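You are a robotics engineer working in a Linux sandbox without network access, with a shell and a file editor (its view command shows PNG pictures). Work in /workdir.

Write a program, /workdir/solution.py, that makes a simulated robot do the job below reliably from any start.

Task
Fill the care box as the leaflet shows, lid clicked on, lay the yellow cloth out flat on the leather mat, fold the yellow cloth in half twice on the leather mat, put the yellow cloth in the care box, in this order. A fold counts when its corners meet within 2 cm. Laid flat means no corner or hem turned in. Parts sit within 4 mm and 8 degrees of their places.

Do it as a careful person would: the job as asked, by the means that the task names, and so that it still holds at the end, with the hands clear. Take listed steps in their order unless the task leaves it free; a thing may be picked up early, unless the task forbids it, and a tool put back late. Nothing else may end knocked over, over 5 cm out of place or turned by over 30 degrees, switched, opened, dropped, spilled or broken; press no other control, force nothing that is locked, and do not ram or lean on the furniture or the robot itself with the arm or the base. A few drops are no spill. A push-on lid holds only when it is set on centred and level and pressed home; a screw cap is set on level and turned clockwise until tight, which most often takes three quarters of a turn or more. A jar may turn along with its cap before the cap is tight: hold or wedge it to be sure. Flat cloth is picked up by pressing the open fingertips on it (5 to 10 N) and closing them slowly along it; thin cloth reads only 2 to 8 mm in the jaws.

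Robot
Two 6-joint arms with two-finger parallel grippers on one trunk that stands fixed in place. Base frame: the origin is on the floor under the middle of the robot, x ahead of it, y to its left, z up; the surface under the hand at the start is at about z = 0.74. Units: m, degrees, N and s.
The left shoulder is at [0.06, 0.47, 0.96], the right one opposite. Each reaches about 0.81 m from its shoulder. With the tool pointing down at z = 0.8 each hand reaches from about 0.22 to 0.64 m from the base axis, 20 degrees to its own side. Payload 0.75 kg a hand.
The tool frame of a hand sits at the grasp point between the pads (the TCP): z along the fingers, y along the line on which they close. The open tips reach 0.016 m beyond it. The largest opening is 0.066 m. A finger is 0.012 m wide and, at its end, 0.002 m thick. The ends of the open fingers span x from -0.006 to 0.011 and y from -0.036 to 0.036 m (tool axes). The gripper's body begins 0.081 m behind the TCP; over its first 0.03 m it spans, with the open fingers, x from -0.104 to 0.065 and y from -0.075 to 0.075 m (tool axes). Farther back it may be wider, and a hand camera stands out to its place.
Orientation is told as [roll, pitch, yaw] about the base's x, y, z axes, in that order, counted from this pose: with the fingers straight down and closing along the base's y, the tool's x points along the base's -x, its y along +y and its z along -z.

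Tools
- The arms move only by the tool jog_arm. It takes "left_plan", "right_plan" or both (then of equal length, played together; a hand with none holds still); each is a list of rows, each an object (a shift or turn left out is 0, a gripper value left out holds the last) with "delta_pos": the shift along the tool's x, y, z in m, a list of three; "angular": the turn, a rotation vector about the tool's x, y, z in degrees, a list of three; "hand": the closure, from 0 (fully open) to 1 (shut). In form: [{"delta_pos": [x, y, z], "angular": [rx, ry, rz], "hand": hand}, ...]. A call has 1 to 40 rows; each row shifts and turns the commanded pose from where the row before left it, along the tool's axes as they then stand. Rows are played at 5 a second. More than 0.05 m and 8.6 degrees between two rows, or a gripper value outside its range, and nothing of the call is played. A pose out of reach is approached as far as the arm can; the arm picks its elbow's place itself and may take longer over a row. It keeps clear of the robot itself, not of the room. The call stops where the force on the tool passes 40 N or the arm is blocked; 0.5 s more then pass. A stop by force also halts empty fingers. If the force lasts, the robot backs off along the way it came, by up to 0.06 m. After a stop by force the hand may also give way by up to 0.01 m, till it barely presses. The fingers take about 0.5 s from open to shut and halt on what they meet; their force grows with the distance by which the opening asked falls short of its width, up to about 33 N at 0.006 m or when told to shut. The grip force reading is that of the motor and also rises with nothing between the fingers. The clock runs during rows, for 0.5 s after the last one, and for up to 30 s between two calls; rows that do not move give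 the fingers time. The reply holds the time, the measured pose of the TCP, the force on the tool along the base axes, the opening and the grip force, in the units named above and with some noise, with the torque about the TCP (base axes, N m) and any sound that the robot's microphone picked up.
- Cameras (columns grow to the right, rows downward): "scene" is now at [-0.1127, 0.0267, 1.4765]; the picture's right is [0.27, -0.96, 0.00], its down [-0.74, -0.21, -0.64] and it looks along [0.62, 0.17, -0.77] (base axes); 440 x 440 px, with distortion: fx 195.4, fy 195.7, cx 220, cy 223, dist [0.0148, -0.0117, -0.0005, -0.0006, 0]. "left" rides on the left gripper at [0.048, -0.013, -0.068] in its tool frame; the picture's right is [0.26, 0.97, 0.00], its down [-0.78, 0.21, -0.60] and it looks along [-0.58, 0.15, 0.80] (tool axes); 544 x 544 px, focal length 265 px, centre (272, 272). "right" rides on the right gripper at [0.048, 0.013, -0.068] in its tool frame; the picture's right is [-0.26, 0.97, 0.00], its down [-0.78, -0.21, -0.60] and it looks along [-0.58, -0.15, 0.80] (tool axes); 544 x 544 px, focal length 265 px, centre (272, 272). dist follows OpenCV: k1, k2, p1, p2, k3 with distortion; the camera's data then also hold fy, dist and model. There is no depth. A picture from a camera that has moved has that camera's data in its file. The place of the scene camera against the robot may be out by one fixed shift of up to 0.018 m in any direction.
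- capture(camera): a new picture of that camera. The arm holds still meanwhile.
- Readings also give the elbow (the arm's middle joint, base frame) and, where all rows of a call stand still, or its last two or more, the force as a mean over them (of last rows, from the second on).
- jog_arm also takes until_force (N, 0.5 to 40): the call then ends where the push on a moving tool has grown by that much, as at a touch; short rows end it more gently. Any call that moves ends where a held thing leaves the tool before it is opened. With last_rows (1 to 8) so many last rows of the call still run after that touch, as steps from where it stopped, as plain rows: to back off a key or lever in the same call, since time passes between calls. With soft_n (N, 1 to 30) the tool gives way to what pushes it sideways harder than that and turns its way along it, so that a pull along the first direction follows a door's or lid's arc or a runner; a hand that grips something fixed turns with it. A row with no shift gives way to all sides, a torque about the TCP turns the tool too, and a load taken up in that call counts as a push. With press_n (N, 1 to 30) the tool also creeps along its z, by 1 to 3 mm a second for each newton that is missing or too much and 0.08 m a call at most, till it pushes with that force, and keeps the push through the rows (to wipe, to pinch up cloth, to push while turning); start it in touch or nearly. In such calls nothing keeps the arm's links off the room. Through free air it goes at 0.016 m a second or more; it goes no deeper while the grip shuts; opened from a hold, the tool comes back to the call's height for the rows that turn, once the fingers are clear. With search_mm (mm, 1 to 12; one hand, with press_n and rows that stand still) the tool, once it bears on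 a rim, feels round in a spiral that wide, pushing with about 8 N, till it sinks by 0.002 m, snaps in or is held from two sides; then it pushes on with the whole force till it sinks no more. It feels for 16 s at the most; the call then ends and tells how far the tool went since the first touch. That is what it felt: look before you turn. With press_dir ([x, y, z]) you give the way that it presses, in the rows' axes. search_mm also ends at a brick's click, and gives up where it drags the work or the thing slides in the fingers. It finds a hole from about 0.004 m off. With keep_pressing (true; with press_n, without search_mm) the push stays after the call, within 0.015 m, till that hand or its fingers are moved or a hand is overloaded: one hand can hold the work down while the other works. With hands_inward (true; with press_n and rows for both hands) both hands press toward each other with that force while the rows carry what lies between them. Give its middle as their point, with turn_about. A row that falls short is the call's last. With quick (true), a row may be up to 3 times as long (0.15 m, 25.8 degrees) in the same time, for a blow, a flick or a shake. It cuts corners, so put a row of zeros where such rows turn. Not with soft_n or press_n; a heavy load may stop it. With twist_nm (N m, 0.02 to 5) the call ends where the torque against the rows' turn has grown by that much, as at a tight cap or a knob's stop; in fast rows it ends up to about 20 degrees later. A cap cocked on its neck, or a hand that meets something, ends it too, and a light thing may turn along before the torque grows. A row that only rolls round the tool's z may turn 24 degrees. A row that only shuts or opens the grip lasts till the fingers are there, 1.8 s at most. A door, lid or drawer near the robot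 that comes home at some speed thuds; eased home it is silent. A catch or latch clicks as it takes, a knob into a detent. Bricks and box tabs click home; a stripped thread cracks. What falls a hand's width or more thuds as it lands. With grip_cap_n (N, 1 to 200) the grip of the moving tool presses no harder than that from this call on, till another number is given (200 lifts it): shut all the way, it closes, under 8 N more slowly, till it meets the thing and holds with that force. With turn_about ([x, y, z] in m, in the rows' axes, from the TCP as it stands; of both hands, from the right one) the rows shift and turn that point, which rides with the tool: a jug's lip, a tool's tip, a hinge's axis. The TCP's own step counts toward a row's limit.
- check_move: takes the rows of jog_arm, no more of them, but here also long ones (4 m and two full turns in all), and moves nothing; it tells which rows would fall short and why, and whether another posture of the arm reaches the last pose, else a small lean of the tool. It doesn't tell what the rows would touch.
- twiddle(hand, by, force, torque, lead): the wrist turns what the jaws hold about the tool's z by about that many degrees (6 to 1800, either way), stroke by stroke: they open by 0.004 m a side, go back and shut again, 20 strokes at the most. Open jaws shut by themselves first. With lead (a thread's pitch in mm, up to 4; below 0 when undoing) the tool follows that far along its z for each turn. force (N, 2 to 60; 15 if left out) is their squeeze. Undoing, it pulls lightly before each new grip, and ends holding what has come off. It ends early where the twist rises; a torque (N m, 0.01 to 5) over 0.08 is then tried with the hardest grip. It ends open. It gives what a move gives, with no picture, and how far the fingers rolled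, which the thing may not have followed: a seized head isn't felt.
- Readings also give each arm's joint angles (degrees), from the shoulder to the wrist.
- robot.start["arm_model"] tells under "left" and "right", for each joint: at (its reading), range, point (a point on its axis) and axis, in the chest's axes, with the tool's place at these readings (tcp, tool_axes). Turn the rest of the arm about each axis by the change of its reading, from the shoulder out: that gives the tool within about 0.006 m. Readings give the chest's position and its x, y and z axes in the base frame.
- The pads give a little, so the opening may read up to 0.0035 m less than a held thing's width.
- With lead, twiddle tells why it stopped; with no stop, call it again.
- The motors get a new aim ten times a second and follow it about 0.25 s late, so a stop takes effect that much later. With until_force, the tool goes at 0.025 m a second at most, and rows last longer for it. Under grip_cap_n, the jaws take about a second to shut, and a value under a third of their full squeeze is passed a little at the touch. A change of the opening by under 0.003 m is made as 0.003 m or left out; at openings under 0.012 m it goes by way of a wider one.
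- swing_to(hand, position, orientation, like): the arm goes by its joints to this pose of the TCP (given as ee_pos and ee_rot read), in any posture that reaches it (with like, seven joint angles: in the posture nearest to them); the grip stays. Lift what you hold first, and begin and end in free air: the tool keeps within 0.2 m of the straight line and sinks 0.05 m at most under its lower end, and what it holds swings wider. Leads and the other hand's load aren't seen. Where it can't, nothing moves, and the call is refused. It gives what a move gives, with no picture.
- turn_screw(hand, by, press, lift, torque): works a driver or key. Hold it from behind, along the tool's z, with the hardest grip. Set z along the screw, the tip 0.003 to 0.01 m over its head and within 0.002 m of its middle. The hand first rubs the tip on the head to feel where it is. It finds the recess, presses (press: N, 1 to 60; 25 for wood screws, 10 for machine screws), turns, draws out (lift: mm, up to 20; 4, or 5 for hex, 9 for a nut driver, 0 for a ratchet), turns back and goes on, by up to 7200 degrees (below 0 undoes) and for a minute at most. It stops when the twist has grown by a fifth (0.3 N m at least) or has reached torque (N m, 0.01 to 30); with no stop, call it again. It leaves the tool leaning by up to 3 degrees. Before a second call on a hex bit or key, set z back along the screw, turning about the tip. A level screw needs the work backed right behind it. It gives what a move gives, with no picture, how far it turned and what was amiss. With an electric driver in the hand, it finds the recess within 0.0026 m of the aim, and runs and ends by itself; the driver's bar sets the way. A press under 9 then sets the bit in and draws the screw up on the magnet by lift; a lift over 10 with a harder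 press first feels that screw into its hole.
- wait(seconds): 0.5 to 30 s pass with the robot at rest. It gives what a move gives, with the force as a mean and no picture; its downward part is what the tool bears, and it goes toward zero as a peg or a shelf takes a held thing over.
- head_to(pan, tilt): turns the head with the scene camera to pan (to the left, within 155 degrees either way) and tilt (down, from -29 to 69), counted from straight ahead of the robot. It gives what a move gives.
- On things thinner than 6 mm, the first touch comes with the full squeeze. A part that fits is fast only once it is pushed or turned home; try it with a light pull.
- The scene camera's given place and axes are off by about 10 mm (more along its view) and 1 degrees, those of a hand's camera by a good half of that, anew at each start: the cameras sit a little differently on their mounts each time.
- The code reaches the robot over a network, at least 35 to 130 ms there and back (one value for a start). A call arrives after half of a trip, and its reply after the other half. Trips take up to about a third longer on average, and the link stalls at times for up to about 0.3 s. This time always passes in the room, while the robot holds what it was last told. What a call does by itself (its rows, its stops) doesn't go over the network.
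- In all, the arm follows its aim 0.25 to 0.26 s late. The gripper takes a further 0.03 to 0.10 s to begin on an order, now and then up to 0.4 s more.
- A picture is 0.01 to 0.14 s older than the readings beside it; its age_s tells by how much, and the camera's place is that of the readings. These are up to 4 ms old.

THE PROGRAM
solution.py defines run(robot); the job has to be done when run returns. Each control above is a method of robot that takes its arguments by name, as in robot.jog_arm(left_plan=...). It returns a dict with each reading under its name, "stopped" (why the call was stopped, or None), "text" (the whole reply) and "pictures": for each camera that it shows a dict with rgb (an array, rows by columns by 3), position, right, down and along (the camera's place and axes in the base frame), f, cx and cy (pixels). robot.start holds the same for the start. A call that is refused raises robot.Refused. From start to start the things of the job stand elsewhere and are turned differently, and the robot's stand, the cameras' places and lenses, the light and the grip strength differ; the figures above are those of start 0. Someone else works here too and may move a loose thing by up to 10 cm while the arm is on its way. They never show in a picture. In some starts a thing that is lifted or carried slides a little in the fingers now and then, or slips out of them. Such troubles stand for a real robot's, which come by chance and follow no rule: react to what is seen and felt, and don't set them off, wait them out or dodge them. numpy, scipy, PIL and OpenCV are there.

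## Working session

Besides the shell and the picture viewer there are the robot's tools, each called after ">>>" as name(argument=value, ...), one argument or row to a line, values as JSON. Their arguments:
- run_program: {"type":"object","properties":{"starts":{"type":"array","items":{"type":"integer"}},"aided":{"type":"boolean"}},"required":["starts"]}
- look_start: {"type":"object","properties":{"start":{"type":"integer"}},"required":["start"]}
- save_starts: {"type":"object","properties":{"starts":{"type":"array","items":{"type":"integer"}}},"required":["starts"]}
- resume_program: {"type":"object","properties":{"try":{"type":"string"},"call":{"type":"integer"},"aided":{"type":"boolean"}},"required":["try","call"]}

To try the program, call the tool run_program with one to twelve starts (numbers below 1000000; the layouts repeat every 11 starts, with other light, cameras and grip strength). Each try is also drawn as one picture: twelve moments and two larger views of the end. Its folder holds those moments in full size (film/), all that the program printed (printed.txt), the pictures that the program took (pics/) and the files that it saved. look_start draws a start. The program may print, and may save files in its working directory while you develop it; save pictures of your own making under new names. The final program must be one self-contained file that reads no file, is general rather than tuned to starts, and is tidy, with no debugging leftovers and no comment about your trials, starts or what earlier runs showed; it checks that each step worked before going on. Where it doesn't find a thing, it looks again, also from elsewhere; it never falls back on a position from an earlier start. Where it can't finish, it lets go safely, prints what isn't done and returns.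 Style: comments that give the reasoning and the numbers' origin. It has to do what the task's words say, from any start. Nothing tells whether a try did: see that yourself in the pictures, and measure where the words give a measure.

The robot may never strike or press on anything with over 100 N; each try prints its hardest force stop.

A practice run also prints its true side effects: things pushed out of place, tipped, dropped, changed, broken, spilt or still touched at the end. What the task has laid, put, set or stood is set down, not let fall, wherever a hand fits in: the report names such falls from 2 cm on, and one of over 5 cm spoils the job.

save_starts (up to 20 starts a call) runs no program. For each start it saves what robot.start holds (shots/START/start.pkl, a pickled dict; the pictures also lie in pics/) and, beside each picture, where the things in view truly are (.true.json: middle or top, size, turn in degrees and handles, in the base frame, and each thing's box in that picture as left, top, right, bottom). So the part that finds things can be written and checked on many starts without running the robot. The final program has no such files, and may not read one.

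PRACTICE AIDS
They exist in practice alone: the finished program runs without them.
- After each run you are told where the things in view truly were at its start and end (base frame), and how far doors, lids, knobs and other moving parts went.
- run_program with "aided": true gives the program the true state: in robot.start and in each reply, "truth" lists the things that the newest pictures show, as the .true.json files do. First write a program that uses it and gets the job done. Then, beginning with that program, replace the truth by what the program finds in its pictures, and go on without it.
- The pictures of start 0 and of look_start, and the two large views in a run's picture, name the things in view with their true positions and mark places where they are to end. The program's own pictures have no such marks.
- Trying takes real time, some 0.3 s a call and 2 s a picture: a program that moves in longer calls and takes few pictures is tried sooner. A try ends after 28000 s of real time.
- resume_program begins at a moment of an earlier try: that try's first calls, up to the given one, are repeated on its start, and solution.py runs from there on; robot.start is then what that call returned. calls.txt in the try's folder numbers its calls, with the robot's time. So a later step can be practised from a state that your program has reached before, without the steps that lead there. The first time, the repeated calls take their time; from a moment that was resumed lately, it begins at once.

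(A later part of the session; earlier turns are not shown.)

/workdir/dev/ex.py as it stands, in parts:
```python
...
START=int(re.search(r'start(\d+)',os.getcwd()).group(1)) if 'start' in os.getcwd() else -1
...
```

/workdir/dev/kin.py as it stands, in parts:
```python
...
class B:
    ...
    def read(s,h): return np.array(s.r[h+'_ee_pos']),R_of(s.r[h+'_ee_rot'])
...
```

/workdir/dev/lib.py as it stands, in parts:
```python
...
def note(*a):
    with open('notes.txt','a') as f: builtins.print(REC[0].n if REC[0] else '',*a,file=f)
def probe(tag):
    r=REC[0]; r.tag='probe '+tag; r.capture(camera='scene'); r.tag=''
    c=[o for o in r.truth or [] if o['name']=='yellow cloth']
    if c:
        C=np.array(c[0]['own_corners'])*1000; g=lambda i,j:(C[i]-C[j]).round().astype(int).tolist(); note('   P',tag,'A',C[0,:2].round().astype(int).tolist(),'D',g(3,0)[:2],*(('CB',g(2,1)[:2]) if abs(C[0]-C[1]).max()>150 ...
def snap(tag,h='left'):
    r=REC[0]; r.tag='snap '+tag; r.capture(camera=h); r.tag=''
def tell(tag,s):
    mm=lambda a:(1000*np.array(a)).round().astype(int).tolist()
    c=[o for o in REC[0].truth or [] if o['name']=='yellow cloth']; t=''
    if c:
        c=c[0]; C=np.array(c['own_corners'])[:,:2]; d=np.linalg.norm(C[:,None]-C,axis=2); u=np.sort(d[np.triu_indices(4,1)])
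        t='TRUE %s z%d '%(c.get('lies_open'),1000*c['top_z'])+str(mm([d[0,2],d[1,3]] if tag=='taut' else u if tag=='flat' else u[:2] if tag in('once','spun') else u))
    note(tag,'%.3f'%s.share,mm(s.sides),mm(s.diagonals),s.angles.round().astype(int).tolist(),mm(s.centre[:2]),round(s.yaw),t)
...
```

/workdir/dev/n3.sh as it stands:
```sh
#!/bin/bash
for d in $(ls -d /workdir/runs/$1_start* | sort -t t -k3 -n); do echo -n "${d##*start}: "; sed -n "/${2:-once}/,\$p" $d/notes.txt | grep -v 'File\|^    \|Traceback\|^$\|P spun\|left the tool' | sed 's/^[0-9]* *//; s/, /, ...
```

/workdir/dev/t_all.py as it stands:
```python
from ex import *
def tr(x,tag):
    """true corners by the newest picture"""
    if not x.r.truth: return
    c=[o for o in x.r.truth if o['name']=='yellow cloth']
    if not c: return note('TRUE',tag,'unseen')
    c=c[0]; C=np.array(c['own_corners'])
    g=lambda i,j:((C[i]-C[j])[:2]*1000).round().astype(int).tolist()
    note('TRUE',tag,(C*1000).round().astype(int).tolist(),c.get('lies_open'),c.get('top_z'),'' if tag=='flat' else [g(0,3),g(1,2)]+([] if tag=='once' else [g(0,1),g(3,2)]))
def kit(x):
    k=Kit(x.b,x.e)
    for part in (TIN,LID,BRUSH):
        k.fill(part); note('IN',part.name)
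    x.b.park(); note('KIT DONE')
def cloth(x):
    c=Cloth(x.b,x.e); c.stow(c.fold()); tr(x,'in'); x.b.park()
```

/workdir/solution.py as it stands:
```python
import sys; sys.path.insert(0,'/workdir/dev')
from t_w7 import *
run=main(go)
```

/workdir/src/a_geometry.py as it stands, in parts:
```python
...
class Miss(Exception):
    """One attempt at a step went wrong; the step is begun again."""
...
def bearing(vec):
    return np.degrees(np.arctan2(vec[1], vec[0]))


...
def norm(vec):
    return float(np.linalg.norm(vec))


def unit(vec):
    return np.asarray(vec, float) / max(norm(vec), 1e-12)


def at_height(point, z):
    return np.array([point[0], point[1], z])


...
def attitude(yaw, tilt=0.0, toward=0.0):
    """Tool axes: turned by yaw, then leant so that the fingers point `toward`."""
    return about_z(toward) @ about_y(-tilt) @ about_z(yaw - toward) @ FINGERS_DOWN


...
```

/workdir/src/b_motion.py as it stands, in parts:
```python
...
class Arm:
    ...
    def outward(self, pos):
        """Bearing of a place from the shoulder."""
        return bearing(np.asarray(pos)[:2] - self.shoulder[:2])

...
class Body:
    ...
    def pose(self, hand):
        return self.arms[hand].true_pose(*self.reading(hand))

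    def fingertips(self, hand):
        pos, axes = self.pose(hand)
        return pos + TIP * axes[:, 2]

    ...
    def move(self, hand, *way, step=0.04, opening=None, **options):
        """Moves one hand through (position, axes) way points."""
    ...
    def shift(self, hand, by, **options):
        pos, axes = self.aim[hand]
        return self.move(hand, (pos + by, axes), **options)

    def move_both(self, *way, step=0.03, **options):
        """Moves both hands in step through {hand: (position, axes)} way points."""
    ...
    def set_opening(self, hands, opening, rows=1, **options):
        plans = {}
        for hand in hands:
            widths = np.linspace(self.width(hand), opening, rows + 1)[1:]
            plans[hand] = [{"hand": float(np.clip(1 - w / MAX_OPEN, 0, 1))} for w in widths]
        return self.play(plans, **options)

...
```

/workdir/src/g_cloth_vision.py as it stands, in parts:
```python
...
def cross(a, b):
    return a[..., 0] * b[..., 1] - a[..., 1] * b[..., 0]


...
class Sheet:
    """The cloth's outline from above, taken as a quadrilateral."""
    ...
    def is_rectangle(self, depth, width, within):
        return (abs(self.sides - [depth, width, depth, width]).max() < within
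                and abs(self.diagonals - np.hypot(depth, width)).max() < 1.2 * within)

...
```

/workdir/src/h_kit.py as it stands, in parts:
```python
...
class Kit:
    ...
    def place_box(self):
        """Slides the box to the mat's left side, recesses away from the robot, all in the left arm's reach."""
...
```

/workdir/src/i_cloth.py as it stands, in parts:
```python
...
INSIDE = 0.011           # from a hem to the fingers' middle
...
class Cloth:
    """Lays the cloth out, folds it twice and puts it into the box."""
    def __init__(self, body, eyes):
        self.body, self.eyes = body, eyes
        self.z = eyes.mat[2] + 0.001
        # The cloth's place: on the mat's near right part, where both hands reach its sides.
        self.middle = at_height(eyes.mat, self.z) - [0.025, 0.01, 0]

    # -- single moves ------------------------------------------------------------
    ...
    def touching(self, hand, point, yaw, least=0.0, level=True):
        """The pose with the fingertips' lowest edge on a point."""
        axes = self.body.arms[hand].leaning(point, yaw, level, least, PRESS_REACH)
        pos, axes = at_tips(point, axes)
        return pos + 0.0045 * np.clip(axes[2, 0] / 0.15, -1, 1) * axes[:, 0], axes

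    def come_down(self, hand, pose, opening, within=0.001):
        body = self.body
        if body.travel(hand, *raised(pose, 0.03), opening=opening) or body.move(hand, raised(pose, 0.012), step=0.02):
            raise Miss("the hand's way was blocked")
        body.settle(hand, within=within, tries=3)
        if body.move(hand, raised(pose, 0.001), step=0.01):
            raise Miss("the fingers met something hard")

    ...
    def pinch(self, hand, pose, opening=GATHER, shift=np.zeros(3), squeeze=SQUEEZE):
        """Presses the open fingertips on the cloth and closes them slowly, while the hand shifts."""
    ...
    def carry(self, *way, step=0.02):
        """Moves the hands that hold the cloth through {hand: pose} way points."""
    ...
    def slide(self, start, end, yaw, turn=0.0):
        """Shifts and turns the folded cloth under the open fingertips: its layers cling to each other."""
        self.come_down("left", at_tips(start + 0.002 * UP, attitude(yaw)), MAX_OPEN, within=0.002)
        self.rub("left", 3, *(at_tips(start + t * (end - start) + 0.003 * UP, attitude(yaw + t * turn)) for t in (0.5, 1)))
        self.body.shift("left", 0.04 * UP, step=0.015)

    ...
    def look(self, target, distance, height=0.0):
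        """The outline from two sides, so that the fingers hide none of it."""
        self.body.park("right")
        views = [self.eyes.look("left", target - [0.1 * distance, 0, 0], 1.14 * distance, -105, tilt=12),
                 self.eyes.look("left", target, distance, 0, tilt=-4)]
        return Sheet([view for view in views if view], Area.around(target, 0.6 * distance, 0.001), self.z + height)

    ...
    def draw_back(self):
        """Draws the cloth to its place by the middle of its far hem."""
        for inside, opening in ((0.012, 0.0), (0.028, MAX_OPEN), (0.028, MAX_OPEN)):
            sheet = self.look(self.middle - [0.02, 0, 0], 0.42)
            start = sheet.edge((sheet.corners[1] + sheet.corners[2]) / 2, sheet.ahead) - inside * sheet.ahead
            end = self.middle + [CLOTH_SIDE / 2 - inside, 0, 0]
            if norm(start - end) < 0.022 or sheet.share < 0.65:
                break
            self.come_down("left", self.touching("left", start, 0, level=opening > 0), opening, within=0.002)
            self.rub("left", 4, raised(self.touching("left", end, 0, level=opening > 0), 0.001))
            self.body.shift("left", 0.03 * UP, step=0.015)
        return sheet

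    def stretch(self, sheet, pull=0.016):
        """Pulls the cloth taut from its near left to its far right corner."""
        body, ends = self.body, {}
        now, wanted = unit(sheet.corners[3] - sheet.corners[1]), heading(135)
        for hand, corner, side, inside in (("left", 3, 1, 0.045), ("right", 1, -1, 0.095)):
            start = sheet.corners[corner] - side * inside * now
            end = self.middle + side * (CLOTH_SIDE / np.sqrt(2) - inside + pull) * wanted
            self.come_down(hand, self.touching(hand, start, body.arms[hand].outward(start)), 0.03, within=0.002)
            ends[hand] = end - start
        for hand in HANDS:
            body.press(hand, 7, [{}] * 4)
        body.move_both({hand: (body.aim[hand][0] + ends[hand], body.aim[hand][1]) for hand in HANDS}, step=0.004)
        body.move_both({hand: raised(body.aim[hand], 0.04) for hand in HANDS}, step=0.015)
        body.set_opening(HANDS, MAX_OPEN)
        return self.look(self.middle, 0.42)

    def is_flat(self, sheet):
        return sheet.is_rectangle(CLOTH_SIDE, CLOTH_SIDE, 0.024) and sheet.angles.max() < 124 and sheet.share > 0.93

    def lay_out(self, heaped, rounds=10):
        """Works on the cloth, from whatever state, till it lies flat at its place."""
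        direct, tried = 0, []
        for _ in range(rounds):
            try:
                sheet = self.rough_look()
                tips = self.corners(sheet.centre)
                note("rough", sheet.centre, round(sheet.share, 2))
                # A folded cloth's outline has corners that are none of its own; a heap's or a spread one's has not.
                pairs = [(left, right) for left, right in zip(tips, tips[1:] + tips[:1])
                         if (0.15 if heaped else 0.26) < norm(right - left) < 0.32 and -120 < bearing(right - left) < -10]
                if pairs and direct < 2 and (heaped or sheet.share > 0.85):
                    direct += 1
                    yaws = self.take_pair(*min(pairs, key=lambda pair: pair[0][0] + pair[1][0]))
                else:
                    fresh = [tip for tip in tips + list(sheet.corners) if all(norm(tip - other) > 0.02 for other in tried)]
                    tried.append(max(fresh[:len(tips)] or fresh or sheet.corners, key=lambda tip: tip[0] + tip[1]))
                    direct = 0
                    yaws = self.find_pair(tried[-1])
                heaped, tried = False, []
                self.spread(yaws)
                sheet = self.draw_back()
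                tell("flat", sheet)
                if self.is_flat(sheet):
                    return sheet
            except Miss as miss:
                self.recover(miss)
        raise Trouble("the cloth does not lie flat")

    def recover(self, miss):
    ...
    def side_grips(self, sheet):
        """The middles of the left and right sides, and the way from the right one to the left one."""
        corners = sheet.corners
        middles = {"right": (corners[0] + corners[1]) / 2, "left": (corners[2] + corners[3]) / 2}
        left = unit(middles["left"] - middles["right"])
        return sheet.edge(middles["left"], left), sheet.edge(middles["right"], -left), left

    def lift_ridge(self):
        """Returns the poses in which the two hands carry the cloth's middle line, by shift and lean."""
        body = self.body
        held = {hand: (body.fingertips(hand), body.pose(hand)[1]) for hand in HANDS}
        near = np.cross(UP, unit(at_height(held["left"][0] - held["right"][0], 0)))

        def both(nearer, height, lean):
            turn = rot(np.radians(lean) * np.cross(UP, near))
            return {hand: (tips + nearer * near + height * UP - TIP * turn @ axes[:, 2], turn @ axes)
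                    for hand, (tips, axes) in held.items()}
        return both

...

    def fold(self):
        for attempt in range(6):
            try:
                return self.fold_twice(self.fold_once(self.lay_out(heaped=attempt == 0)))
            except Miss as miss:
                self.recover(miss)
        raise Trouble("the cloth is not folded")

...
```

View /workdir/dev/m.png

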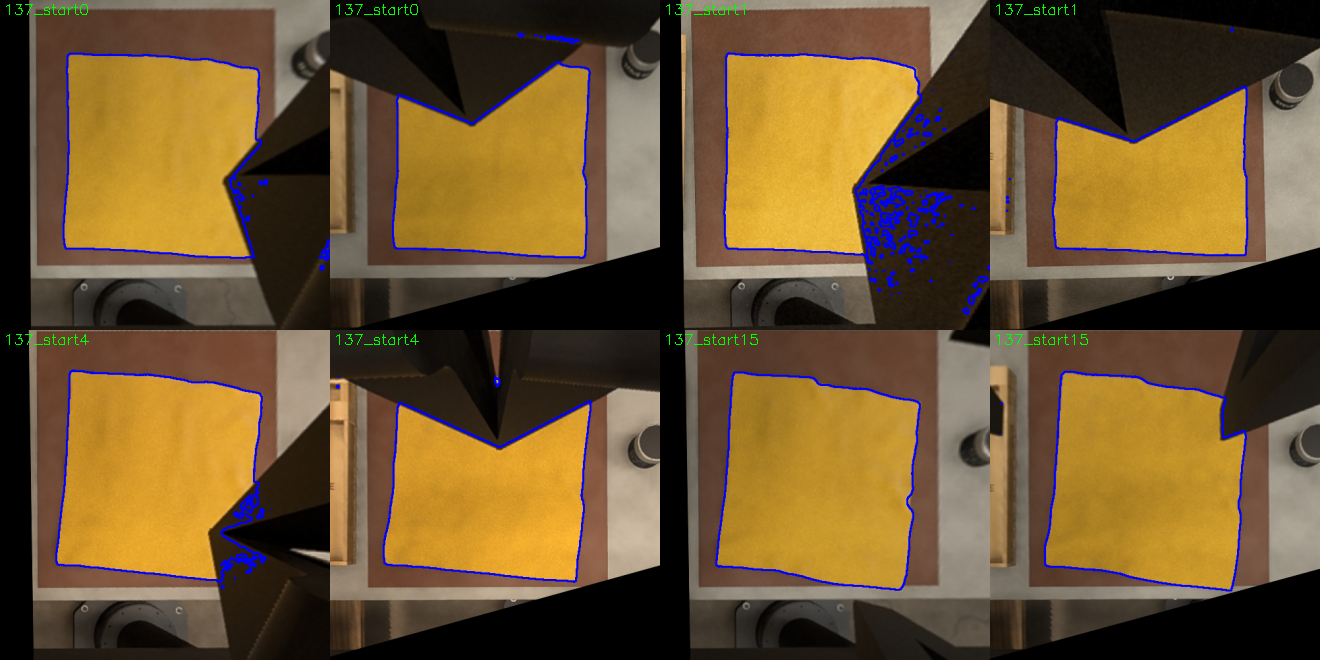

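```bash
cd /workdir; python3 - <<'EOF'
import re
p='src/i_cloth.py'; s=open(p).read()
s=s.replace('''        self.middle = at_height(eyes.mat, self.z) - [0.025, 0.01, 0]
''','''        self.middle = at_height(eyes.mat, self.z) - [0.025, np.clip(eyes.mat[1] - 0.185, 0, 0.035), 0]
''')
s=s.replace('''            self.body.shift("left", 0.03 * UP, step=0.015)
        return sheet

    def stretch''','''            self.body.shift("left", 0.03 * UP, step=0.015)
            self.body.set_opening(["left"], MAX_OPEN)
        return sheet

    def stretch''')
s=s.replace('''            self.come_down(hand, self.touching(hand, start, body.arms[hand].outward(start)), 0.03, within=0.002)
            ends[hand] = end - start
''','''            ends[hand], away = end - start, at_height(start - body.arms[hand].shoulder, 0)
            start = start - max(norm(away) - 0.725, 0) * unit(away)      # farther off, the hand leans by over 45 degrees
            self.come_down(hand, self.touching(hand, start, bearing(away)), 0.03, within=0.002)
''')
a=s.index('    def lift_ridge'); b=s.index('    def fold(self)')
s=s[:a]+'''    def ridge(self, held):
        """Returns the poses in which the hands carry the cloth's middle line, by shift, height and lean.

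        `held` are the poses in which they pinched its ends.
        """
        near = np.cross(UP, unit(at_height(held["left"][0] - held["right"][0], 0)))

        def both(nearer, height, lean):
            turn = rot(np.radians(lean) * np.cross(UP, near))
            return {hand: (pos + TIP * (axes - turn @ axes)[:, 2] + nearer * near + height * UP, turn @ axes)
                    for hand, (pos, axes) in held.items()}
        return both

    def drape(self, both, back, end, lean, low=0.002):
        """Lifts the cloth by its middle line, and lays the two hanging halves down together.

        The hands come down on a shallow slope towards the robot, so the halves trail
        behind them and are drawn equally taut.
        """
        body = self.body
        self.carry(both(0, 0.165, 5), step=0.015)
        probe("up")
        self.carry(both(-back, 0.16, lean), both(-back, 0.15, lean), both(end - 0.015, low + 0.003, lean), both(end, low, lean), step=0.012)
        note("   q", [np.round(body.state[h + "_joint angles"][4:]).astype(int).tolist() for h in HANDS], [round(1000 * body.fingertips(h)[2]) for h in HANDS])
        body.set_opening(HANDS, 0.02, 3)
        body.move_both({hand: (pos - 0.03 * axes[:, 2], axes) for hand, (pos, axes) in body.aim.items()},
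                       {hand: (pos + [0, -0.07 * body.arms[hand].sign, 0.07], axes) for hand, (pos, axes) in body.aim.items()}, step=0.012)
        body.set_opening(HANDS, MAX_OPEN, grip_cap_n=200)

    def fold_once(self, sheet):
        left_side, right_side, left = self.side_grips(sheet)
        ahead = np.cross(left, UP)
        if not (self.pinch("left", self.touching("left", left_side - INSIDE * left, bearing(-left)))
                and self.pinch("right", self.touching("right", right_side + 0.007 * left - 0.002 * ahead, bearing(left), 24))):
            raise Miss("the cloth's sides were not gripped")
        self.drape(self.ridge({hand: self.body.pose(hand) for hand in HANDS}), 0.11, 0.085, 15)
        sheet = self.look(self.middle, 0.34, 0.001)
        tell("once", sheet)
        probe("once")
        if not sheet.is_rectangle(0.48 * CLOTH_SIDE, CLOTH_SIDE, 0.022):
            raise Miss("the first fold is uneven")
        return sheet

    def turn_to(self, sheet, place, turn, yaw):
        """Turns the folded cloth by some quarter turns, and squares it up at a place."""
        turn += yaw - sheet.yaw
        for _ in range(4):
            self.slide(sheet.centre, at_height(place, sheet.centre[2]), -turn / 2, 1.08 * turn)     # the cloth lags a little
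            sheet = self.look(place, 0.36, sheet.centre[2] - self.z)
            tell("spun", sheet)
            turn = yaw - sheet.yaw
            if abs(turn) < 6 and norm((sheet.centre - place)[:2]) < 0.015:
                break
        return sheet

    def fold_twice(self, sheet, lift=0.04, inside=0.014, back=0.09, end=0.1):
        body, place = self.body, self.middle - [0, 0.06, 0]
        sheet = self.turn_to(sheet, place, 90, 5)
        probe("spun")
        hems, crease, left = self.side_grips(sheet)
        body.move("left", (at_height(hems + 0.06 * left, 0.95), attitude(bearing(-left))))
        if not self.pinch("right", self.touching("right", crease + 0.012 * left, bearing(left), 35)):
            raise Miss("the cloth's crease was not gripped")
        held = {"right": body.pose("right")}
        self.carry({"right": (body.aim["right"][0] + lift * UP + lift ** 2 / 0.27 * left, body.aim["right"][1])}, step=0.012)
        if not self.pinch("left", self.touching("left", hems - inside * left, bearing(-left), 22)):
            raise Miss("the cloth's hems were not gripped")
        snap("shut")
        both = self.ridge({**held, "left": body.pose("left")})
        self.carry(both(0, 0.06, 1), step=0.012)
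        snap("6cm")
        self.drape(both, back, end, 10)
        sheet = self.look(place - [0.02, 0, 0], 0.28, 0.004)
        tell("twice", sheet)
        probe("end")
        if not sheet.is_rectangle(0.49 * CLOTH_SIDE, 0.49 * CLOTH_SIDE, 0.018):
            raise Miss("the second fold is uneven")
        return sheet

'''+s[b:]
s=s.replace('''                tell("flat", sheet)
                if self.is_flat(sheet):
                    return sheet
''','''                tell("flat", sheet)
                if sheet.share > 0.85:
                    sheet = self.stretch(sheet)
                    tell("taut", sheet)
                    if self.is_flat(sheet):
                        return sheet
''')
s=s.replace("return sheet.is_rectangle(CLOTH_SIDE, CLOTH_SIDE, 0.024) and sheet.angles.max() < 124 and sheet.share > 0.93","return sheet.is_rectangle(0.288, 0.288, 0.02) and sheet.angles.max() < 124 and sheet.share > 0.9")
open(p,'w').write(s)
EOF
cat > dev/t_w5.py <<'EOF'
from t_all import *
def go(x):
    c=Cloth(x.b,x.e); i=START if START<11 else 11
    Kit(x.b,x.e).place_box()
    s=c.lay_out(True,2)
    Sheet.is_rectangle=lambda *a:True
    h=(0.025,0.04)[i%2]; note('H',h)
    c.fold_twice(c.fold_once(s),lift=h)
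EOF
sed -i 's/t_w7/t_w5/' solution.py; grep -h "taut" runs/13[3-7]_*/notes.txt | cut -c1-150
```

```text
117 taut 0.928 [283, 288, 280, 282] [390, 411] [107, 109, 102, 97] [444, 178] 0 TRUE 0.95 z751 [395, 413]
109 taut 0.931 [283, 289, 282, 284] [394, 411] [103, 107, 94, 102] [441, 182] -1 TRUE 0.93 z750 [395, 412]
112 taut 0.938 [284, 290, 285, 281] [393, 413] [104, 106, 98, 100] [445, 185] 0 TRUE 0.94 z751 [395, 415]
110 taut 0.933 [281, 289, 283, 284] [392, 412] [100, 107, 99, 102] [442, 183] 0 TRUE 0.93 z749 [395, 413]
110 taut 0.937 [281, 291, 284, 283] [397, 408] [105, 106, 95, 105] [452, 183] 0 TRUE 0.94 z749 [398, 410]
109 taut 0.963 [281, 289, 292, 288] [414, 398] [98, 102, 100, 109] [424, 245] -1 TRUE 0.98 z748 [419, 399]
109 taut 0.928 [282, 288, 281, 285] [392, 411] [101, 105, 99, 102] [444, 182] 0 TRUE 0.94 z749 [395, 413]
```

>>> run_program(
  starts=[0,1,2,3,4,5,6,8,9,10,15],
  aided=true,
)

```text
start 0: the program ran to its end; ended at 332 s after 207 calls; force stops 0; side effects: care cloth is still touched; picture: runs/145_start0/film.png
truly, at the start (base frame, m): care box middle [0.435, 0.39, 0.753], turned -28.0 degrees; polish tin middle [0.567, -0.036, 0.759], turned -91.0 degrees; polish brush middle [0.638, -0.175, 0.757], turned 77.0 degrees; polish tin lid middle [0.513, -0.116, 0.745], turned -83.0 degrees; yellow cloth middle [0.389, -0.132, 0.758], its own corners [[0.358, -0.022, 0.741], [0.364, -0.124, 0.741], [0.49, -0.228, 0.741], [0.319, -0.151, 0.741]], 24% lying open; leather mat top [0.455, 0.195, 0.742], turned -90.0 degrees; care box top [0.418, 0.357, 0.747], turned -28.0 degrees; long candle arm middle [0.31, -0.595, 0.769], turned -90.0 degrees; candlestick foot middle [0.49, -0.595, 0.819], turned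 -90.0 degrees; drip pan middle [0.41, -0.355, 0.745], turned -90.0 degrees; drip pan middle [0.315, -0.355, 0.745], turned -90.0 degrees
truly, at the end (base frame, m): care box middle [0.455, 0.505, 0.751], turned -91.0 degrees; polish tin middle [0.567, -0.036, 0.759], turned -91.0 degrees; polish brush middle [0.638, -0.175, 0.757], turned 77.0 degrees; polish tin lid middle [0.513, -0.116, 0.745], turned -83.0 degrees; yellow cloth middle [0.418, 0.125, 0.746], its own corners [[0.293, 0.221, 0.745], [0.572, 0.145, 0.744], [0.564, 0.13, 0.743], [0.282, 0.162, 0.743]], 46% lying open; leather mat top [0.455, 0.195, 0.742], turned -90.0 degrees; care box top [0.418, 0.505, 0.745], turned -91.0 degrees; drip pan middle [0.41, -0.26, 0.745], turned -90.0 degrees; drip pan middle [0.315, -0.26, 0.745], turned -90.0 degrees; care kit leaflet middle [0.791, 0.219, 0.873], turned -81.0 degrees; drip pan middle [0.5, -0.307, 0.745], turned -90.0 degrees; drip pan middle [0.41, -0.355, 0.745], turned -90.0 degrees; short candle arm middle [0.585, -0.32, 0.767], turned -90.0 degrees; drip pan middle [0.315, -0.355, 0.745], turned -90.0 degrees
Miss("the hand's way was blocked")

start 1: the program ran to its end; ended at 309 s after 183 calls; force stops 0; side effects: none; picture: runs/145_start1/film.png
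truly, at the start (base frame, m): care box middle [0.425, 0.459, 0.752], turned 81.0 degrees; polish tin middle [0.517, -0.023, 0.759], turned -69.0 degrees; polish brush middle [0.651, -0.134, 0.757], turned 77.0 degrees; polish tin lid middle [0.557, -0.11, 0.745], turned 173.0 degrees; yellow cloth middle [0.389, -0.132, 0.758], its own corners [[0.358, -0.022, 0.741], [0.364, -0.124, 0.741], [0.49, -0.229, 0.741], [0.319, -0.151, 0.741]], 24% lying open; leather mat top [0.455, 0.195, 0.742], turned -90.0 degrees; care box top [0.461, 0.453, 0.746], turned 81.0 degrees; drip pan middle [0.315, -0.26, 0.745], turned -90.0 degrees; drip pan middle [0.41, -0.26, 0.745], turned -90.0 degrees; drip pan middle [0.315, -0.355, 0.745], turned -90.0 degrees; drip pan middle [0.5, -0.307, 0.745], turned -90.0 degrees; drip pan middle [0.41, -0.355, 0.745], turned -90.0 degrees; short candle arm middle [0.585, -0.32, 0.767], turned -90.0 degrees
truly, at the end (base frame, m): care box middle [0.46, 0.501, 0.751], turned -92.0 degrees; polish tin middle [0.517, -0.023, 0.759], turned -69.0 degrees; polish brush middle [0.651, -0.134, 0.757], turned 77.0 degrees; polish tin lid middle [0.557, -0.11, 0.745], turned 173.0 degrees; yellow cloth middle [0.401, 0.131, 0.745], its own corners [[0.464, 0.203, 0.743], [0.474, 0.192, 0.745], [0.476, 0.199, 0.743], [0.478, 0.186, 0.743]], 26% lying open; leather mat top [0.455, 0.195, 0.742], turned -90.0 degrees; care box top [0.423, 0.502, 0.745], turned -92.0 degrees; drip pan middle [0.315, -0.355, 0.745], turned -90.0 degrees; drip pan middle [0.41, -0.355, 0.745], turned -90.0 degrees; long candle arm middle [0.31, -0.595, 0.769], turned -90.0 degrees; drip pan middle [0.315, -0.26, 0.745], turned -90.0 degrees; drip pan middle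 [0.41, -0.26, 0.745], turned -90.0 degrees; drip pan middle [0.5, -0.307, 0.745], turned -90.0 degrees; candlestick foot middle [0.49, -0.595, 0.819], turned -90.0 degrees; short candle arm middle [0.585, -0.32, 0.767], turned -90.0 degrees

start 2: the program ran to its end; ended at 378 s after 216 calls; force stops 0; side effects: none; picture: runs/145_start2/film.png
truly, at the start (base frame, m): care box middle [0.457, 0.382, 0.753], turned 84.0 degrees; polish tin middle [0.476, -0.088, 0.759], turned -104.0 degrees; polish brush middle [0.615, -0.075, 0.757], turned -3.0 degrees; polish tin lid middle [0.607, -0.167, 0.745], turned 68.0 degrees; yellow cloth middle [0.389, -0.132, 0.758], its own corners [[0.358, -0.022, 0.741], [0.364, -0.124, 0.741], [0.49, -0.229, 0.741], [0.319, -0.151, 0.741]], 24% lying open; leather mat top [0.455, 0.195, 0.742], turned -90.0 degrees; care box top [0.494, 0.378, 0.747], turned 84.0 degrees; drip pan middle [0.315, -0.26, 0.745], turned -90.0 degrees; drip pan middle [0.41, -0.26, 0.745], turned -90.0 degrees; drip pan middle [0.5, -0.307, 0.745], turned -90.0 degrees; drip pan middle [0.315, -0.355, 0.745], turned -90.0 degrees; drip pan middle [0.41, -0.355, 0.745], turned -90.0 degrees; short candle arm middle [0.585, -0.32, 0.767], turned -90.0 degrees
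truly, at the end (base frame, m): care box middle [0.373, 0.51, 0.751], turned -91.0 degrees; polish tin middle [0.476, -0.088, 0.759], turned -104.0 degrees; polish brush middle [0.615, -0.075, 0.757], turned -3.0 degrees; polish tin lid middle [0.607, -0.167, 0.745], turned 68.0 degrees; yellow cloth middle [0.403, 0.122, 0.749], its own corners [[0.448, 0.218, 0.743], [0.466, 0.196, 0.743], [0.496, 0.117, 0.743], [0.44, 0.114, 0.742]], 28% lying open; leather mat top [0.455, 0.195, 0.742], turned -90.0 degrees; care box top [0.336, 0.511, 0.745], turned -91.0 degrees; drip pan middle [0.315, -0.355, 0.745], turned -90.0 degrees; drip pan middle [0.41, -0.355, 0.745], turned -90.0 degrees; long candle arm middle [0.31, -0.595, 0.769], turned -90.0 degrees; drip pan middle [0.315, -0.26, 0.745], turned -90.0 degrees; drip pan middle [0.41, -0.26, 0.745], turned -90.0 degrees; drip pan middle [0.5, -0.307, 0.745], turned -90.0 degrees; candlestick foot middle [0.49, -0.595, 0.819], turned -90.0 degrees; short candle arm middle [0.585, -0.32, 0.767], turned -90.0 degrees; care kit leaflet middle [0.798, 0.187, 0.873], turned -89.0 degrees

start 3: the program ran to its end; ended at 388 s after 235 calls; force stops 1, the hardest at 48 N; side effects: none; picture: runs/145_start3/film.png
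truly, at the start (base frame, m): care box middle [0.387, 0.442, 0.752], turned -178.0 degrees; polish tin middle [0.661, 0.179, 0.76], turned -9.0 degrees; polish brush middle [0.559, -0.066, 0.757], turned -2.0 degrees; polish tin lid middle [0.614, -0.151, 0.745], turned 100.0 degrees; yellow cloth middle [0.389, -0.132, 0.758], its own corners [[0.358, -0.022, 0.741], [0.364, -0.124, 0.741], [0.49, -0.228, 0.741], [0.319, -0.151, 0.741]], 24% lying open; leather mat top [0.455, 0.195, 0.742], turned -90.0 degrees; care box top [0.385, 0.479, 0.746], turned -178.0 degrees; drip pan middle [0.315, -0.26, 0.745], turned -90.0 degrees; drip pan middle [0.41, -0.26, 0.745], turned -90.0 degrees; drip pan middle [0.5, -0.307, 0.745], turned -90.0 degrees; drip pan middle [0.315, -0.355, 0.745], turned -90.0 degrees; drip pan middle [0.41, -0.355, 0.745], turned -90.0 degrees; care kit leaflet middle [0.812, 0.159, 0.873], turned -87.0 degrees; short candle arm middle [0.585, -0.32, 0.767], turned -90.0 degrees
truly, at the end (base frame, m): care box middle [0.455, 0.5, 0.751], turned -90.0 degrees; polish tin middle [0.661, 0.179, 0.76], turned -9.0 degrees; polish brush middle [0.559, -0.066, 0.757], turned -2.0 degrees; polish tin lid middle [0.614, -0.151, 0.745], turned 100.0 degrees; yellow cloth middle [0.411, 0.118, 0.751], its own corners [[0.478, 0.195, 0.743], [0.479, 0.186, 0.743], [0.465, 0.098, 0.742], [0.456, 0.132, 0.743]], 26% lying open; leather mat top [0.455, 0.195, 0.742], turned -90.0 degrees; care box top [0.418, 0.501, 0.745], turned -90.0 degrees; drip pan middle [0.315, -0.355, 0.745], turned -90.0 degrees; drip pan middle [0.41, -0.355, 0.745], turned -90.0 degrees; long candle arm middle [0.31, -0.595, 0.769], turned -90.0 degrees; drip pan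 middle [0.315, -0.26, 0.745], turned -90.0 degrees; drip pan middle [0.41, -0.26, 0.745], turned -90.0 degrees; drip pan middle [0.5, -0.307, 0.745], turned -90.0 degrees; candlestick foot middle [0.49, -0.595, 0.819], turned -90.0 degrees; short candle arm middle [0.585, -0.32, 0.767], turned -90.0 degrees

start 4: the program ran to its end; ended at 280 s after 171 calls; force stops 0; side effects: care tin is still touched; picture: runs/145_start4/film.png
truly, at the start (base frame, m): care box middle [0.489, 0.428, 0.752], turned -101.0 degrees; polish tin middle [0.465, -0.044, 0.759], turned -2.0 degrees; polish brush middle [0.68, -0.155, 0.757], turned -9.0 degrees; polish tin lid middle [0.568, -0.142, 0.745], turned 91.0 degrees; yellow cloth middle [0.389, -0.132, 0.758], its own corners [[0.358, -0.022, 0.741], [0.364, -0.124, 0.741], [0.49, -0.229, 0.741], [0.319, -0.151, 0.741]], 24% lying open; leather mat top [0.455, 0.195, 0.742], turned -90.0 degrees; care box top [0.453, 0.435, 0.746], turned -101.0 degrees; long candle arm middle [0.31, -0.595, 0.769], turned -90.0 degrees; candlestick foot middle [0.49, -0.595, 0.819], turned -90.0 degrees
truly, at the end (base frame, m): care box middle [0.443, 0.502, 0.751], turned -91.0 degrees; polish tin middle [0.473, -0.035, 0.759], turned -3.0 degrees; polish brush middle [0.68, -0.155, 0.757], turned -9.0 degrees; polish tin lid middle [0.568, -0.142, 0.745], turned 91.0 degrees; yellow cloth middle [0.434, 0.131, 0.744], its own corners [[0.282, 0.178, 0.749], [0.569, 0.218, 0.743], [0.566, 0.218, 0.743], [0.274, 0.173, 0.744]], 50% lying open; leather mat top [0.455, 0.195, 0.742], turned -90.0 degrees; care box top [0.406, 0.503, 0.745], turned -91.0 degrees; drip pan middle [0.41, -0.26, 0.745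], turned -90.0 degrees; care kit leaflet middle [0.796, 0.173, 0.873], turned -96.0 degrees; drip pan middle [0.315, -0.26, 0.745], turned -90.0 degrees; drip pan middle [0.5, -0.307, 0.745], turned -90.0 degrees; short candle arm middle [0.585, -0.32, 0.767], turned -90.0 degrees; drip pan middle [0.41, -0.355, 0.745], turned -90.0 degrees
Miss('the fingers met something hard')

start 5: the program ran to its end; ended at 319 s after 189 calls; force stops 0; side effects: none; picture: runs/145_start5/film.png
truly, at the start (base frame, m): care box middle [0.471, 0.415, 0.753], turned -11.0 degrees; polish tin middle [0.521, -0.056, 0.759], turned 172.0 degrees; polish brush middle [0.608, -0.087, 0.757], turned 102.0 degrees; polish tin lid middle [0.522, -0.142, 0.745], turned 95.0 degrees; yellow cloth middle [0.389, -0.132, 0.758], its own corners [[0.358, -0.022, 0.741], [0.364, -0.124, 0.741], [0.49, -0.228, 0.741], [0.319, -0.151, 0.741]], 24% lying open; leather mat top [0.455, 0.195, 0.742], turned -90.0 degrees; care box top [0.464, 0.378, 0.747], turned -11.0 degrees; drip pan middle [0.315, -0.26, 0.745], turned -90.0 degrees; drip pan middle [0.41, -0.26, 0.745], turned -90.0 degrees; drip pan middle [0.315, -0.355, 0.745], turned -90.0 degrees; drip pan middle [0.5, -0.307, 0.745], turned -90.0 degrees; drip pan middle [0.41, -0.355, 0.745], turned -90.0 degrees; short candle arm middle [0.585, -0.32, 0.767], turned -90.0 degrees
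truly, at the end (base frame, m): care box middle [0.45, 0.502, 0.751], turned -91.0 degrees; polish tin middle [0.521, -0.056, 0.759], turned 172.0 degrees; polish brush middle [0.608, -0.087, 0.757], turned 102.0 degrees; polish tin lid middle [0.522, -0.142, 0.745], turned 95.0 degrees; yellow cloth middle [0.414, 0.109, 0.753], its own corners [[0.401, 0.2, 0.743], [0.448, 0.186, 0.743], [0.513, 0.083, 0.743], [0.41, 0.057, 0.743]], 29% lying open; leather mat top [0.455, 0.195, 0.742], turned -90.0 degrees; care box top [0.413, 0.503, 0.745], turned -91.0 degrees; drip pan middle [0.315, -0.355, 0.745], turned -90.0 degrees; drip pan middle [0.41, -0.355, 0.745], turned -90.0 degrees; long candle arm middle [0.31, -0.595, 0.769], turned -90.0 degrees; drip pan middle [0.315, -0.26, 0.745], turned -90.0 degrees; drip pan middle [0.41, -0.26, 0.745], turned -90.0 degrees; drip pan middle [0.5, -0.307, 0.745], turned -90.0 degrees; candlestick foot middle [0.49, -0.595, 0.819], turned -90.0 degrees; short candle arm middle [0.585, -0.32, 0.767], turned -90.0 degrees; care kit leaflet middle [0.821, 0.158, 0.873], turned -92.0 degrees

start 6: the program ran to its end; ended at 311 s after 187 calls; force stops 0; side effects: none; picture: runs/145_start6/film.png
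truly, at the start (base frame, m): care box middle [0.489, 0.421, 0.753], turned -162.0 degrees; polish tin middle [0.576, -0.02, 0.759], turned -97.0 degrees; polish brush middle [0.676, 0.196, 0.757], turned -101.0 degrees; polish tin lid middle [0.616, -0.114, 0.745], turned -123.0 degrees; yellow cloth middle [0.389, -0.132, 0.758], its own corners [[0.358, -0.022, 0.741], [0.364, -0.124, 0.741], [0.49, -0.229, 0.741], [0.319, -0.151, 0.741]], 24% lying open; leather mat top [0.455, 0.195, 0.742], turned -90.0 degrees; care box top [0.478, 0.456, 0.746], turned -162.0 degrees; long candle arm middle [0.31, -0.595, 0.769], turned -90.0 degrees; candlestick foot middle [0.49, -0.595, 0.819], turned -90.0 degrees; drip pan middle [0.41, -0.355, 0.745], turned -90.0 degrees; drip pan middle [0.315, -0.355, 0.745], turned -90.0 degrees; candlestick leaflet middle [0.779, -0.595, 0.873], turned -90.0 degrees; drip pan middle [0.5, -0.307, 0.745], turned -90.0 degrees
truly, at the end (base frame, m): care box middle [0.45, 0.503, 0.751], turned -90.0 degrees; polish tin middle [0.576, -0.02, 0.759], turned -97.0 degrees; polish brush middle [0.676, 0.196, 0.757], turned -101.0 degrees; polish tin lid middle [0.616, -0.114, 0.745], turned -123.0 degrees; yellow cloth middle [0.406, 0.115, 0.749], its own corners [[0.466, 0.198, 0.743], [0.457, 0.2, 0.744], [0.506, 0.117, 0.743], [0.465, 0.128, 0.745]], 29% lying open; leather mat top [0.455, 0.195, 0.742], turned -90.0 degrees; care box top [0.413, 0.503, 0.745], turned -90.0 degrees; drip pan middle [0.315, -0.355, 0.745], turned -90.0 degrees; drip pan middle [0.41, -0.355, 0.745], turned -90.0 degrees; long candle arm middle [0.31, -0.595, 0.769], turned -90.0 degrees; drip pan middle [0.315, -0.26, 0.745], turned -90.0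 degrees; drip pan middle [0.41, -0.26, 0.745], turned -90.0 degrees; drip pan middle [0.5, -0.307, 0.745], turned -90.0 degrees; candlestick foot middle [0.49, -0.595, 0.819], turned -90.0 degrees; short candle arm middle [0.585, -0.32, 0.767], turned -90.0 degrees; care kit leaflet middle [0.813, 0.153, 0.873], turned -90.0 degrees

start 8: the program ran to its end; ended at 189 s after 113 calls; force stops 0; side effects: care cloth is still touched; picture: runs/145_start8/film.png
truly, at the start (base frame, m): care box middle [0.537, 0.444, 0.753], turned -9.0 degrees; polish tin middle [0.483, -0.009, 0.759], turned 81.0 degrees; polish brush middle [0.625, 0.081, 0.759], turned 124.0 degrees; polish tin lid middle [0.615, -0.061, 0.745], turned -85.0 degrees; yellow cloth middle [0.389, -0.082, 0.758], its own corners [[0.358, 0.028, 0.741], [0.364, -0.074, 0.741], [0.49, -0.179, 0.741], [0.319, -0.101, 0.741]], 24% lying open; leather mat top [0.455, 0.245, 0.742], turned -90.0 degrees; care box top [0.531, 0.408, 0.747], turned -9.0 degrees; drip pan middle [0.315, -0.21, 0.745], turned -90.0 degrees; drip pan middle [0.41, -0.21, 0.745], turned -90.0 degrees; care kit leaflet middle [0.805, 0.309, 0.873], turned -87.0 degrees; drip pan middle [0.315, -0.305, 0.745], turned -90.0 degrees; drip pan middle [0.41, -0.305, 0.745], turned -90.0 degrees
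truly, at the end (base frame, m): care box middle [0.455, 0.553, 0.751], turned -90.0 degrees; polish tin middle [0.483, -0.009, 0.759], turned 81.0 degrees; polish brush middle [0.625, 0.081, 0.759], turned 124.0 degrees; polish tin lid middle [0.615, -0.061, 0.745], turned -85.0 degrees; yellow cloth middle [0.44, 0.203, 0.743], its own corners [[0.578, 0.344, 0.743], [0.583, 0.056, 0.741], [0.297, 0.066, 0.743], [0.306, 0.358, 0.743]], 94% lying open; leather mat top [0.455, 0.245, 0.742], turned -90.0 degrees; care box top [0.418, 0.553, 0.745], turned -90.0 degrees; long candle arm middle [0.31, -0.545, 0.769], turned -90.0 degrees; drip pan middle [0.315, -0.305, 0.745], turned -90.0 degrees; drip pan middle [0.41, -0.305, 0.745], turned -90.0 degrees; care kit leaflet middle [0.805, 0.309, 0.873], turned -87.0 degrees; candlestick foot middle [0.49, -0.545, 0.819], turned -90.0 degrees; drip pan middle [0.315, -0.21, 0.745], turned -90.0 degrees; drip pan middle [0.41, -0.21, 0.745], turned -90.0 degrees; drip pan middle [0.5, -0.257, 0.745], turned -90.0 degrees; short candle arm middle [0.585, -0.27, 0.767], turned -90.0 degrees
Miss("the cloth's sides were not gripped")

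start 9: the program ran to its end; ended at 293 s after 177 calls; force stops 0; side effects: care cloth is still touched; picture: runs/145_start9/film.png
truly, at the start (base frame, m): care box middle [0.414, 0.419, 0.753], turned 177.0 degrees; polish tin middle [0.59, -0.036, 0.759], turned -91.0 degrees; polish brush middle [0.645, -0.203, 0.757], turned -90.0 degrees; polish tin lid middle [0.522, -0.143, 0.745], turned 49.0 degrees; yellow cloth middle [0.389, -0.132, 0.758], its own corners [[0.358, -0.022, 0.741], [0.364, -0.124, 0.741], [0.49, -0.229, 0.741], [0.319, -0.151, 0.741]], 24% lying open; leather mat top [0.455, 0.195, 0.742], turned -90.0 degrees; care box top [0.416, 0.456, 0.746], turned 177.0 degrees; long candle arm middle [0.31, -0.595, 0.769], turned -90.0 degrees; candlestick foot middle [0.49, -0.595, 0.819], turned -90.0 degrees; care kit leaflet middle [0.771, 0.144, 0.873], turned -89.0 degrees; drip pan middle [0.41, -0.355, 0.745], turned -90.0 degrees; drip pan middle [0.315, -0.355, 0.745], turned -90.0 degrees
truly, at the end (base frame, m): care box middle [0.442, 0.503, 0.751], turned -90.0 degrees; polish tin middle [0.59, -0.036, 0.759], turned -91.0 degrees; polish brush middle [0.645, -0.203, 0.757], turned -90.0 degrees; polish tin lid middle [0.522, -0.143, 0.745], turned 49.0 degrees; yellow cloth middle [0.466, 0.141, 0.849], its own corners [[0.457, 0.218, 0.792], [0.491, 0.195, 0.783], [0.489, 0.197, 0.776], [0.471, 0.202, 0.775]], 7% lying open; leather mat top [0.455, 0.195, 0.742], turned -90.0 degrees; care box top [0.405, 0.503, 0.745], turned -90.0 degrees; care kit leaflet middle [0.771, 0.144, 0.873], turned -89.0 degrees; drip pan middle [0.41, -0.26, 0.745], turned -90.0 degrees; drip pan middle [0.315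, -0.26, 0.745], turned -90.0 degrees; drip pan middle [0.5, -0.307, 0.745], turned -90.0 degrees; short candle arm middle [0.585, -0.32, 0.767], turned -90.0 degrees
Miss('the cloth slipped')

start 10: the program ran to its end; ended at 296 s after 186 calls; force stops 0; side effects: none; picture: runs/145_start10/film.png
truly, at the start (base frame, m): care box middle [0.491, 0.42, 0.753], turned -123.0 degrees; polish tin middle [0.479, -0.052, 0.759], turned 141.0 degrees; polish brush middle [0.599, -0.077, 0.757], turned -94.0 degrees; polish tin lid middle [0.688, -0.198, 0.745], turned -65.0 degrees; yellow cloth middle [0.389, -0.132, 0.758], its own corners [[0.358, -0.022, 0.741], [0.364, -0.124, 0.741], [0.49, -0.229, 0.741], [0.319, -0.151, 0.741]], 24% lying open; leather mat top [0.455, 0.195, 0.742], turned -90.0 degrees; care box top [0.46, 0.441, 0.746], turned -123.0 degrees; drip pan middle [0.315, -0.26, 0.745], turned -90.0 degrees; drip pan middle [0.41, -0.26, 0.745], turned -90.0 degrees; drip pan middle [0.5, -0.307, 0.745], turned -90.0 degrees; drip pan middle [0.315, -0.355, 0.745], turned -90.0 degrees; drip pan middle [0.41, -0.355, 0.745], turned -90.0 degrees; short candle arm middle [0.585, -0.32, 0.767], turned -90.0 degrees
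truly, at the end (base frame, m): care box middle [0.448, 0.503, 0.751], turned -91.0 degrees; polish tin middle [0.479, -0.052, 0.759], turned 141.0 degrees; polish brush middle [0.599, -0.077, 0.757], turned -94.0 degrees; polish tin lid middle [0.688, -0.198, 0.745], turned -65.0 degrees; yellow cloth middle [0.402, 0.117, 0.753], its own corners [[0.429, 0.216, 0.743], [0.46, 0.189, 0.743], [0.482, 0.123, 0.743], [0.417, 0.144, 0.742]], 27% lying open; leather mat top [0.455, 0.195, 0.742], turned -90.0 degrees; care box top [0.411, 0.504, 0.745], turned -91.0 degrees; drip pan middle [0.315, -0.355, 0.745], turned -90.0 degrees; drip pan middle [0.41, -0.355, 0.745], turned -90.0 degrees; long candle arm middle [0.31, -0.595, 0.769], turned -90.0 degrees; drip pan middle [0.315, -0.26, 0.745], turned -90.0 degrees; drip pan middle [0.41, -0.26, 0.745], turned -90.0 degrees; drip pan middle [0.5, -0.307, 0.745], turned -90.0 degrees; candlestick foot middle [0.49, -0.595, 0.819], turned -90.0 degrees; short candle arm middle [0.585, -0.32, 0.767], turned -90.0 degrees; care kit leaflet middle [0.8, 0.261, 0.873], turned -88.0 degrees

start 15: the program ran to its end; ended at 253 s after 169 calls; force stops 0; side effects: none; picture: runs/145_start15/film.png
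truly, at the start (base frame, m): care box middle [0.489, 0.428, 0.752], turned -101.0 degrees; polish tin middle [0.465, -0.044, 0.759], turned -2.0 degrees; polish brush middle [0.68, -0.155, 0.757], turned -9.0 degrees; polish tin lid middle [0.568, -0.142, 0.745], turned 91.0 degrees; yellow cloth middle [0.389, -0.132, 0.758], its own corners [[0.358, -0.022, 0.741], [0.364, -0.124, 0.741], [0.49, -0.229, 0.741], [0.319, -0.151, 0.741]], 24% lying open; leather mat top [0.455, 0.195, 0.742], turned -90.0 degrees; care box top [0.453, 0.435, 0.746], turned -101.0 degrees; drip pan middle [0.315, -0.26, 0.745], turned -90.0 degrees; drip pan middle [0.41, -0.26, 0.745], turned -90.0 degrees; drip pan middle [0.315, -0.355, 0.745], turned -90.0 degrees
truly, at the end (base frame, m): care box middle [0.441, 0.502, 0.751], turned -91.0 degrees; polish tin middle [0.465, -0.044, 0.759], turned -2.0 degrees; polish brush middle [0.68, -0.155, 0.757], turned -9.0 degrees; polish tin lid middle [0.568, -0.142, 0.745], turned 91.0 degrees; yellow cloth middle [0.375, 0.315, 0.76], its own corners [[0.386, 0.32, 0.772], [0.357, 0.326, 0.766], [0.325, 0.335, 0.743], [0.325, 0.287, 0.743]], 20% lying open; leather mat top [0.455, 0.195, 0.742], turned -90.0 degrees; care box top [0.404, 0.503, 0.745], turned -91.0 degrees; drip pan middle [0.315, -0.355, 0.745], turned -90.0 degrees; drip pan middle [0.41, -0.355, 0.745], turned -90.0 degrees; long candle arm middle [0.31, -0.595, 0.769], turned -90.0 degrees; drip pan middle [0.315, -0.26, 0.745], turned -90.0 degrees; drip pan middle [0.41, -0.26, 0.745], turned -90.0 degrees; drip pan middle [0.5, -0.307, 0.745], turned -90.0 degrees; candlestick foot middle [0.49, -0.595, 0.819], turned -90.0 degrees; short candle arm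 middle [0.585, -0.32, 0.767], turned -90.0 degrees; flat offcut middle [0.265, 0.752, 0.888], turned -173.0 degrees
Trouble('the cloth does not lie flat')
```

```bash
cd /workdir; dev/n3.sh 145 taut | sed 's/q \[[^|]*|//g; s/up D[^|]*|//g; s/once D[^|]*|//g; s/end D[^|]*|//'; python3 dev/k5.py 145_start1,145_start2,145_start3,145_start5,145_start6,145_start9,145_start10 shut,6cm 7 190; grep -h spun runs/145_start{0,2,3}/notes.txt | cut -c1-110
```

```text
0: taut 0.934 [281,290,284,287] [396,412] [100,111,95,100] [439,181] 0 TRUE 0.|H 0.025|l 0|w18|r 24|w35|once z768 [12,79]|spun z767 [16,69]|spun z766 [17,69]|spun z761 [17,62]|spun z761 [17,62]|r 35|w25|SHORT [('left',[433.0,185.0,801.0],[431.0,181.0,792.0])]|lib.Miss: the hand's way was blocked|
1: taut 0.937 [284,286,285,284] [394,411] [104,104,100,103] [439,182] 0 TRUE 0|H 0.04|l 0|w18|r 25|w2|once z754 [3,7]|spun z755 [3,7]|r 35|w28|l 22|w24|twice z758 [7,7,13,13,15,22]|
2: taut 0.940 [283,289,285,285] [396,411] [103,108,96,103] [448,180] 0 TRUE 0.|H 0.025|l 0|w21|r 24|w21|once z757 [5,18]|spun z758 [5,19]|spun z758 [5,20]|spun z758 [4,20]|r 35|w29|l 22|w21|twice z768 [28,56,85,86,104,112]|
3: taut 0.931 [283,290,278,287] [392,412] [103,103,101,100] [438,182] 0 TRUE 0|H 0.04|l 0|w23|r 24|w19|once z766 [3,66]|spun z769 [2,78]|spun z768 [2,78]|r 35|w23|l 22|w19|twice z771 [9,35,59,67,89,98]|
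4: taut 0.936 [283,286,285,284] [393,411] [107,103,95,102] [447,182] 0 TRUE 0.|H 0.025|l 0|w2|r 27|w2|once z755 [4,9]|spun z754 [3,9]|SHORT [('right',[469.0,66.0,815.0],[457.0,58.0,770.0])]|SHORT [('right',[469.0,66.0,815.0],[457.0,58.0,759.0])]|lib.Miss: the fingers met something hard|
5: taut 0.938 [285,289,282,283] [396,410] [100,106,98,107] [441,181] -1 TRUE 0|H 0.04|l 0|w18|r 24|w22|once z763 [11,19]|spun z763 [11,18]|r 43|w18|l 22|w22|twice z778 [49,106,122,134,143,162]|
6: taut 0.938 [286,290,285,284] [397,412] [100,106,95,102] [439,183] 0 TRUE 0.|H 0.025|l 0|w18|r 24|w2|once z756 [3,5]|spun z755 [2,4]|r 35|w29|l 22|w2|twice z766 [9,42,70,72,90,96]|
8: taut 0.927 [283,285,282,281] [390,409] [105,107,102,107] [436,208] 3 TRUE 0|H 0.025|l 0|w|lib.Miss: the cloth's sides were not gripped|
9: taut 0.933 [283,288,282,285] [395,410] [103,108,95,103] [444,176] 0 TRUE 0.|H 0.04|l 0|w17|r 24|w2|once z759 [3,5]|spun z758 [4,4]|r 35|w27|l 22|w34|SHORT [('left',[466.0,187.0,927.0],[327.0,170.0,765.0]),('right',[477.0,82.|lib.Miss: the cloth slipped|
10: taut 0.928 [282,288,282,284] [392,410] [102,109,96,102] [443,179] -1 TRUE 0|H 0.025|l 0|w21|r 24|w2|once z755 [3,6]|spun z754 [2,5]|r 35|w27|l 22|w2|twice z772 [41,62,68,70,73,107]|
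15: 
156 spun 0.454 [288, 123, 286, 123] [309, 315] [142, 117, 107, 95] [410, 127] -30 TRUE 0.47 z767 [16, 69]
169 spun 0.460 [288, 122, 284, 123] [308, 315] [140, 117, 109, 94] [408, 132] -26 TRUE 0.47 z766 [17, 69]
182 spun 0.463 [287, 123, 279, 141] [311, 313] [121, 120, 107, 95] [412, 129] -19 TRUE 0.48 z761 [17, 62]
195 spun 0.461 [288, 123, 279, 140] [313, 313] [119, 111, 107, 97] [415, 130] -14 TRUE 0.48 z761 [17, 62]
196    P spun A [303, 235] D [-22, -58] CB [-5, -16] 761
156 spun 0.494 [292, 142, 284, 146] [320, 323] [100, 95, 127, 94] [436, 120] -10 TRUE 0.5 z758 [5, 19]
169 spun 0.496 [293, 144, 283, 146] [321, 325] [100, 92, 127, 93] [433, 123] -5 TRUE 0.5 z758 [5, 20]
182 spun 0.497 [291, 144, 284, 146] [320, 324] [100, 92, 126, 94] [434, 125] -1 TRUE 0.52 z758 [4, 20]
183    P spun A [281, 201] D [4, -1] CB [9, -18] 758
185 spun 0.435 [273, 121, 288, 145] [305, 315] [99, 90, 106, 96] [437, 128] -12 TRUE 0.45 z769 [2, 78]
199 spun 0.452 [282, 124, 288, 145] [310, 320] [100, 99, 103, 96] [431, 125] 4 TRUE 0.46 z768 [2, 78]
200    P spun A [291, 188] D [-2, -1] CB [-30, -72] 768
```

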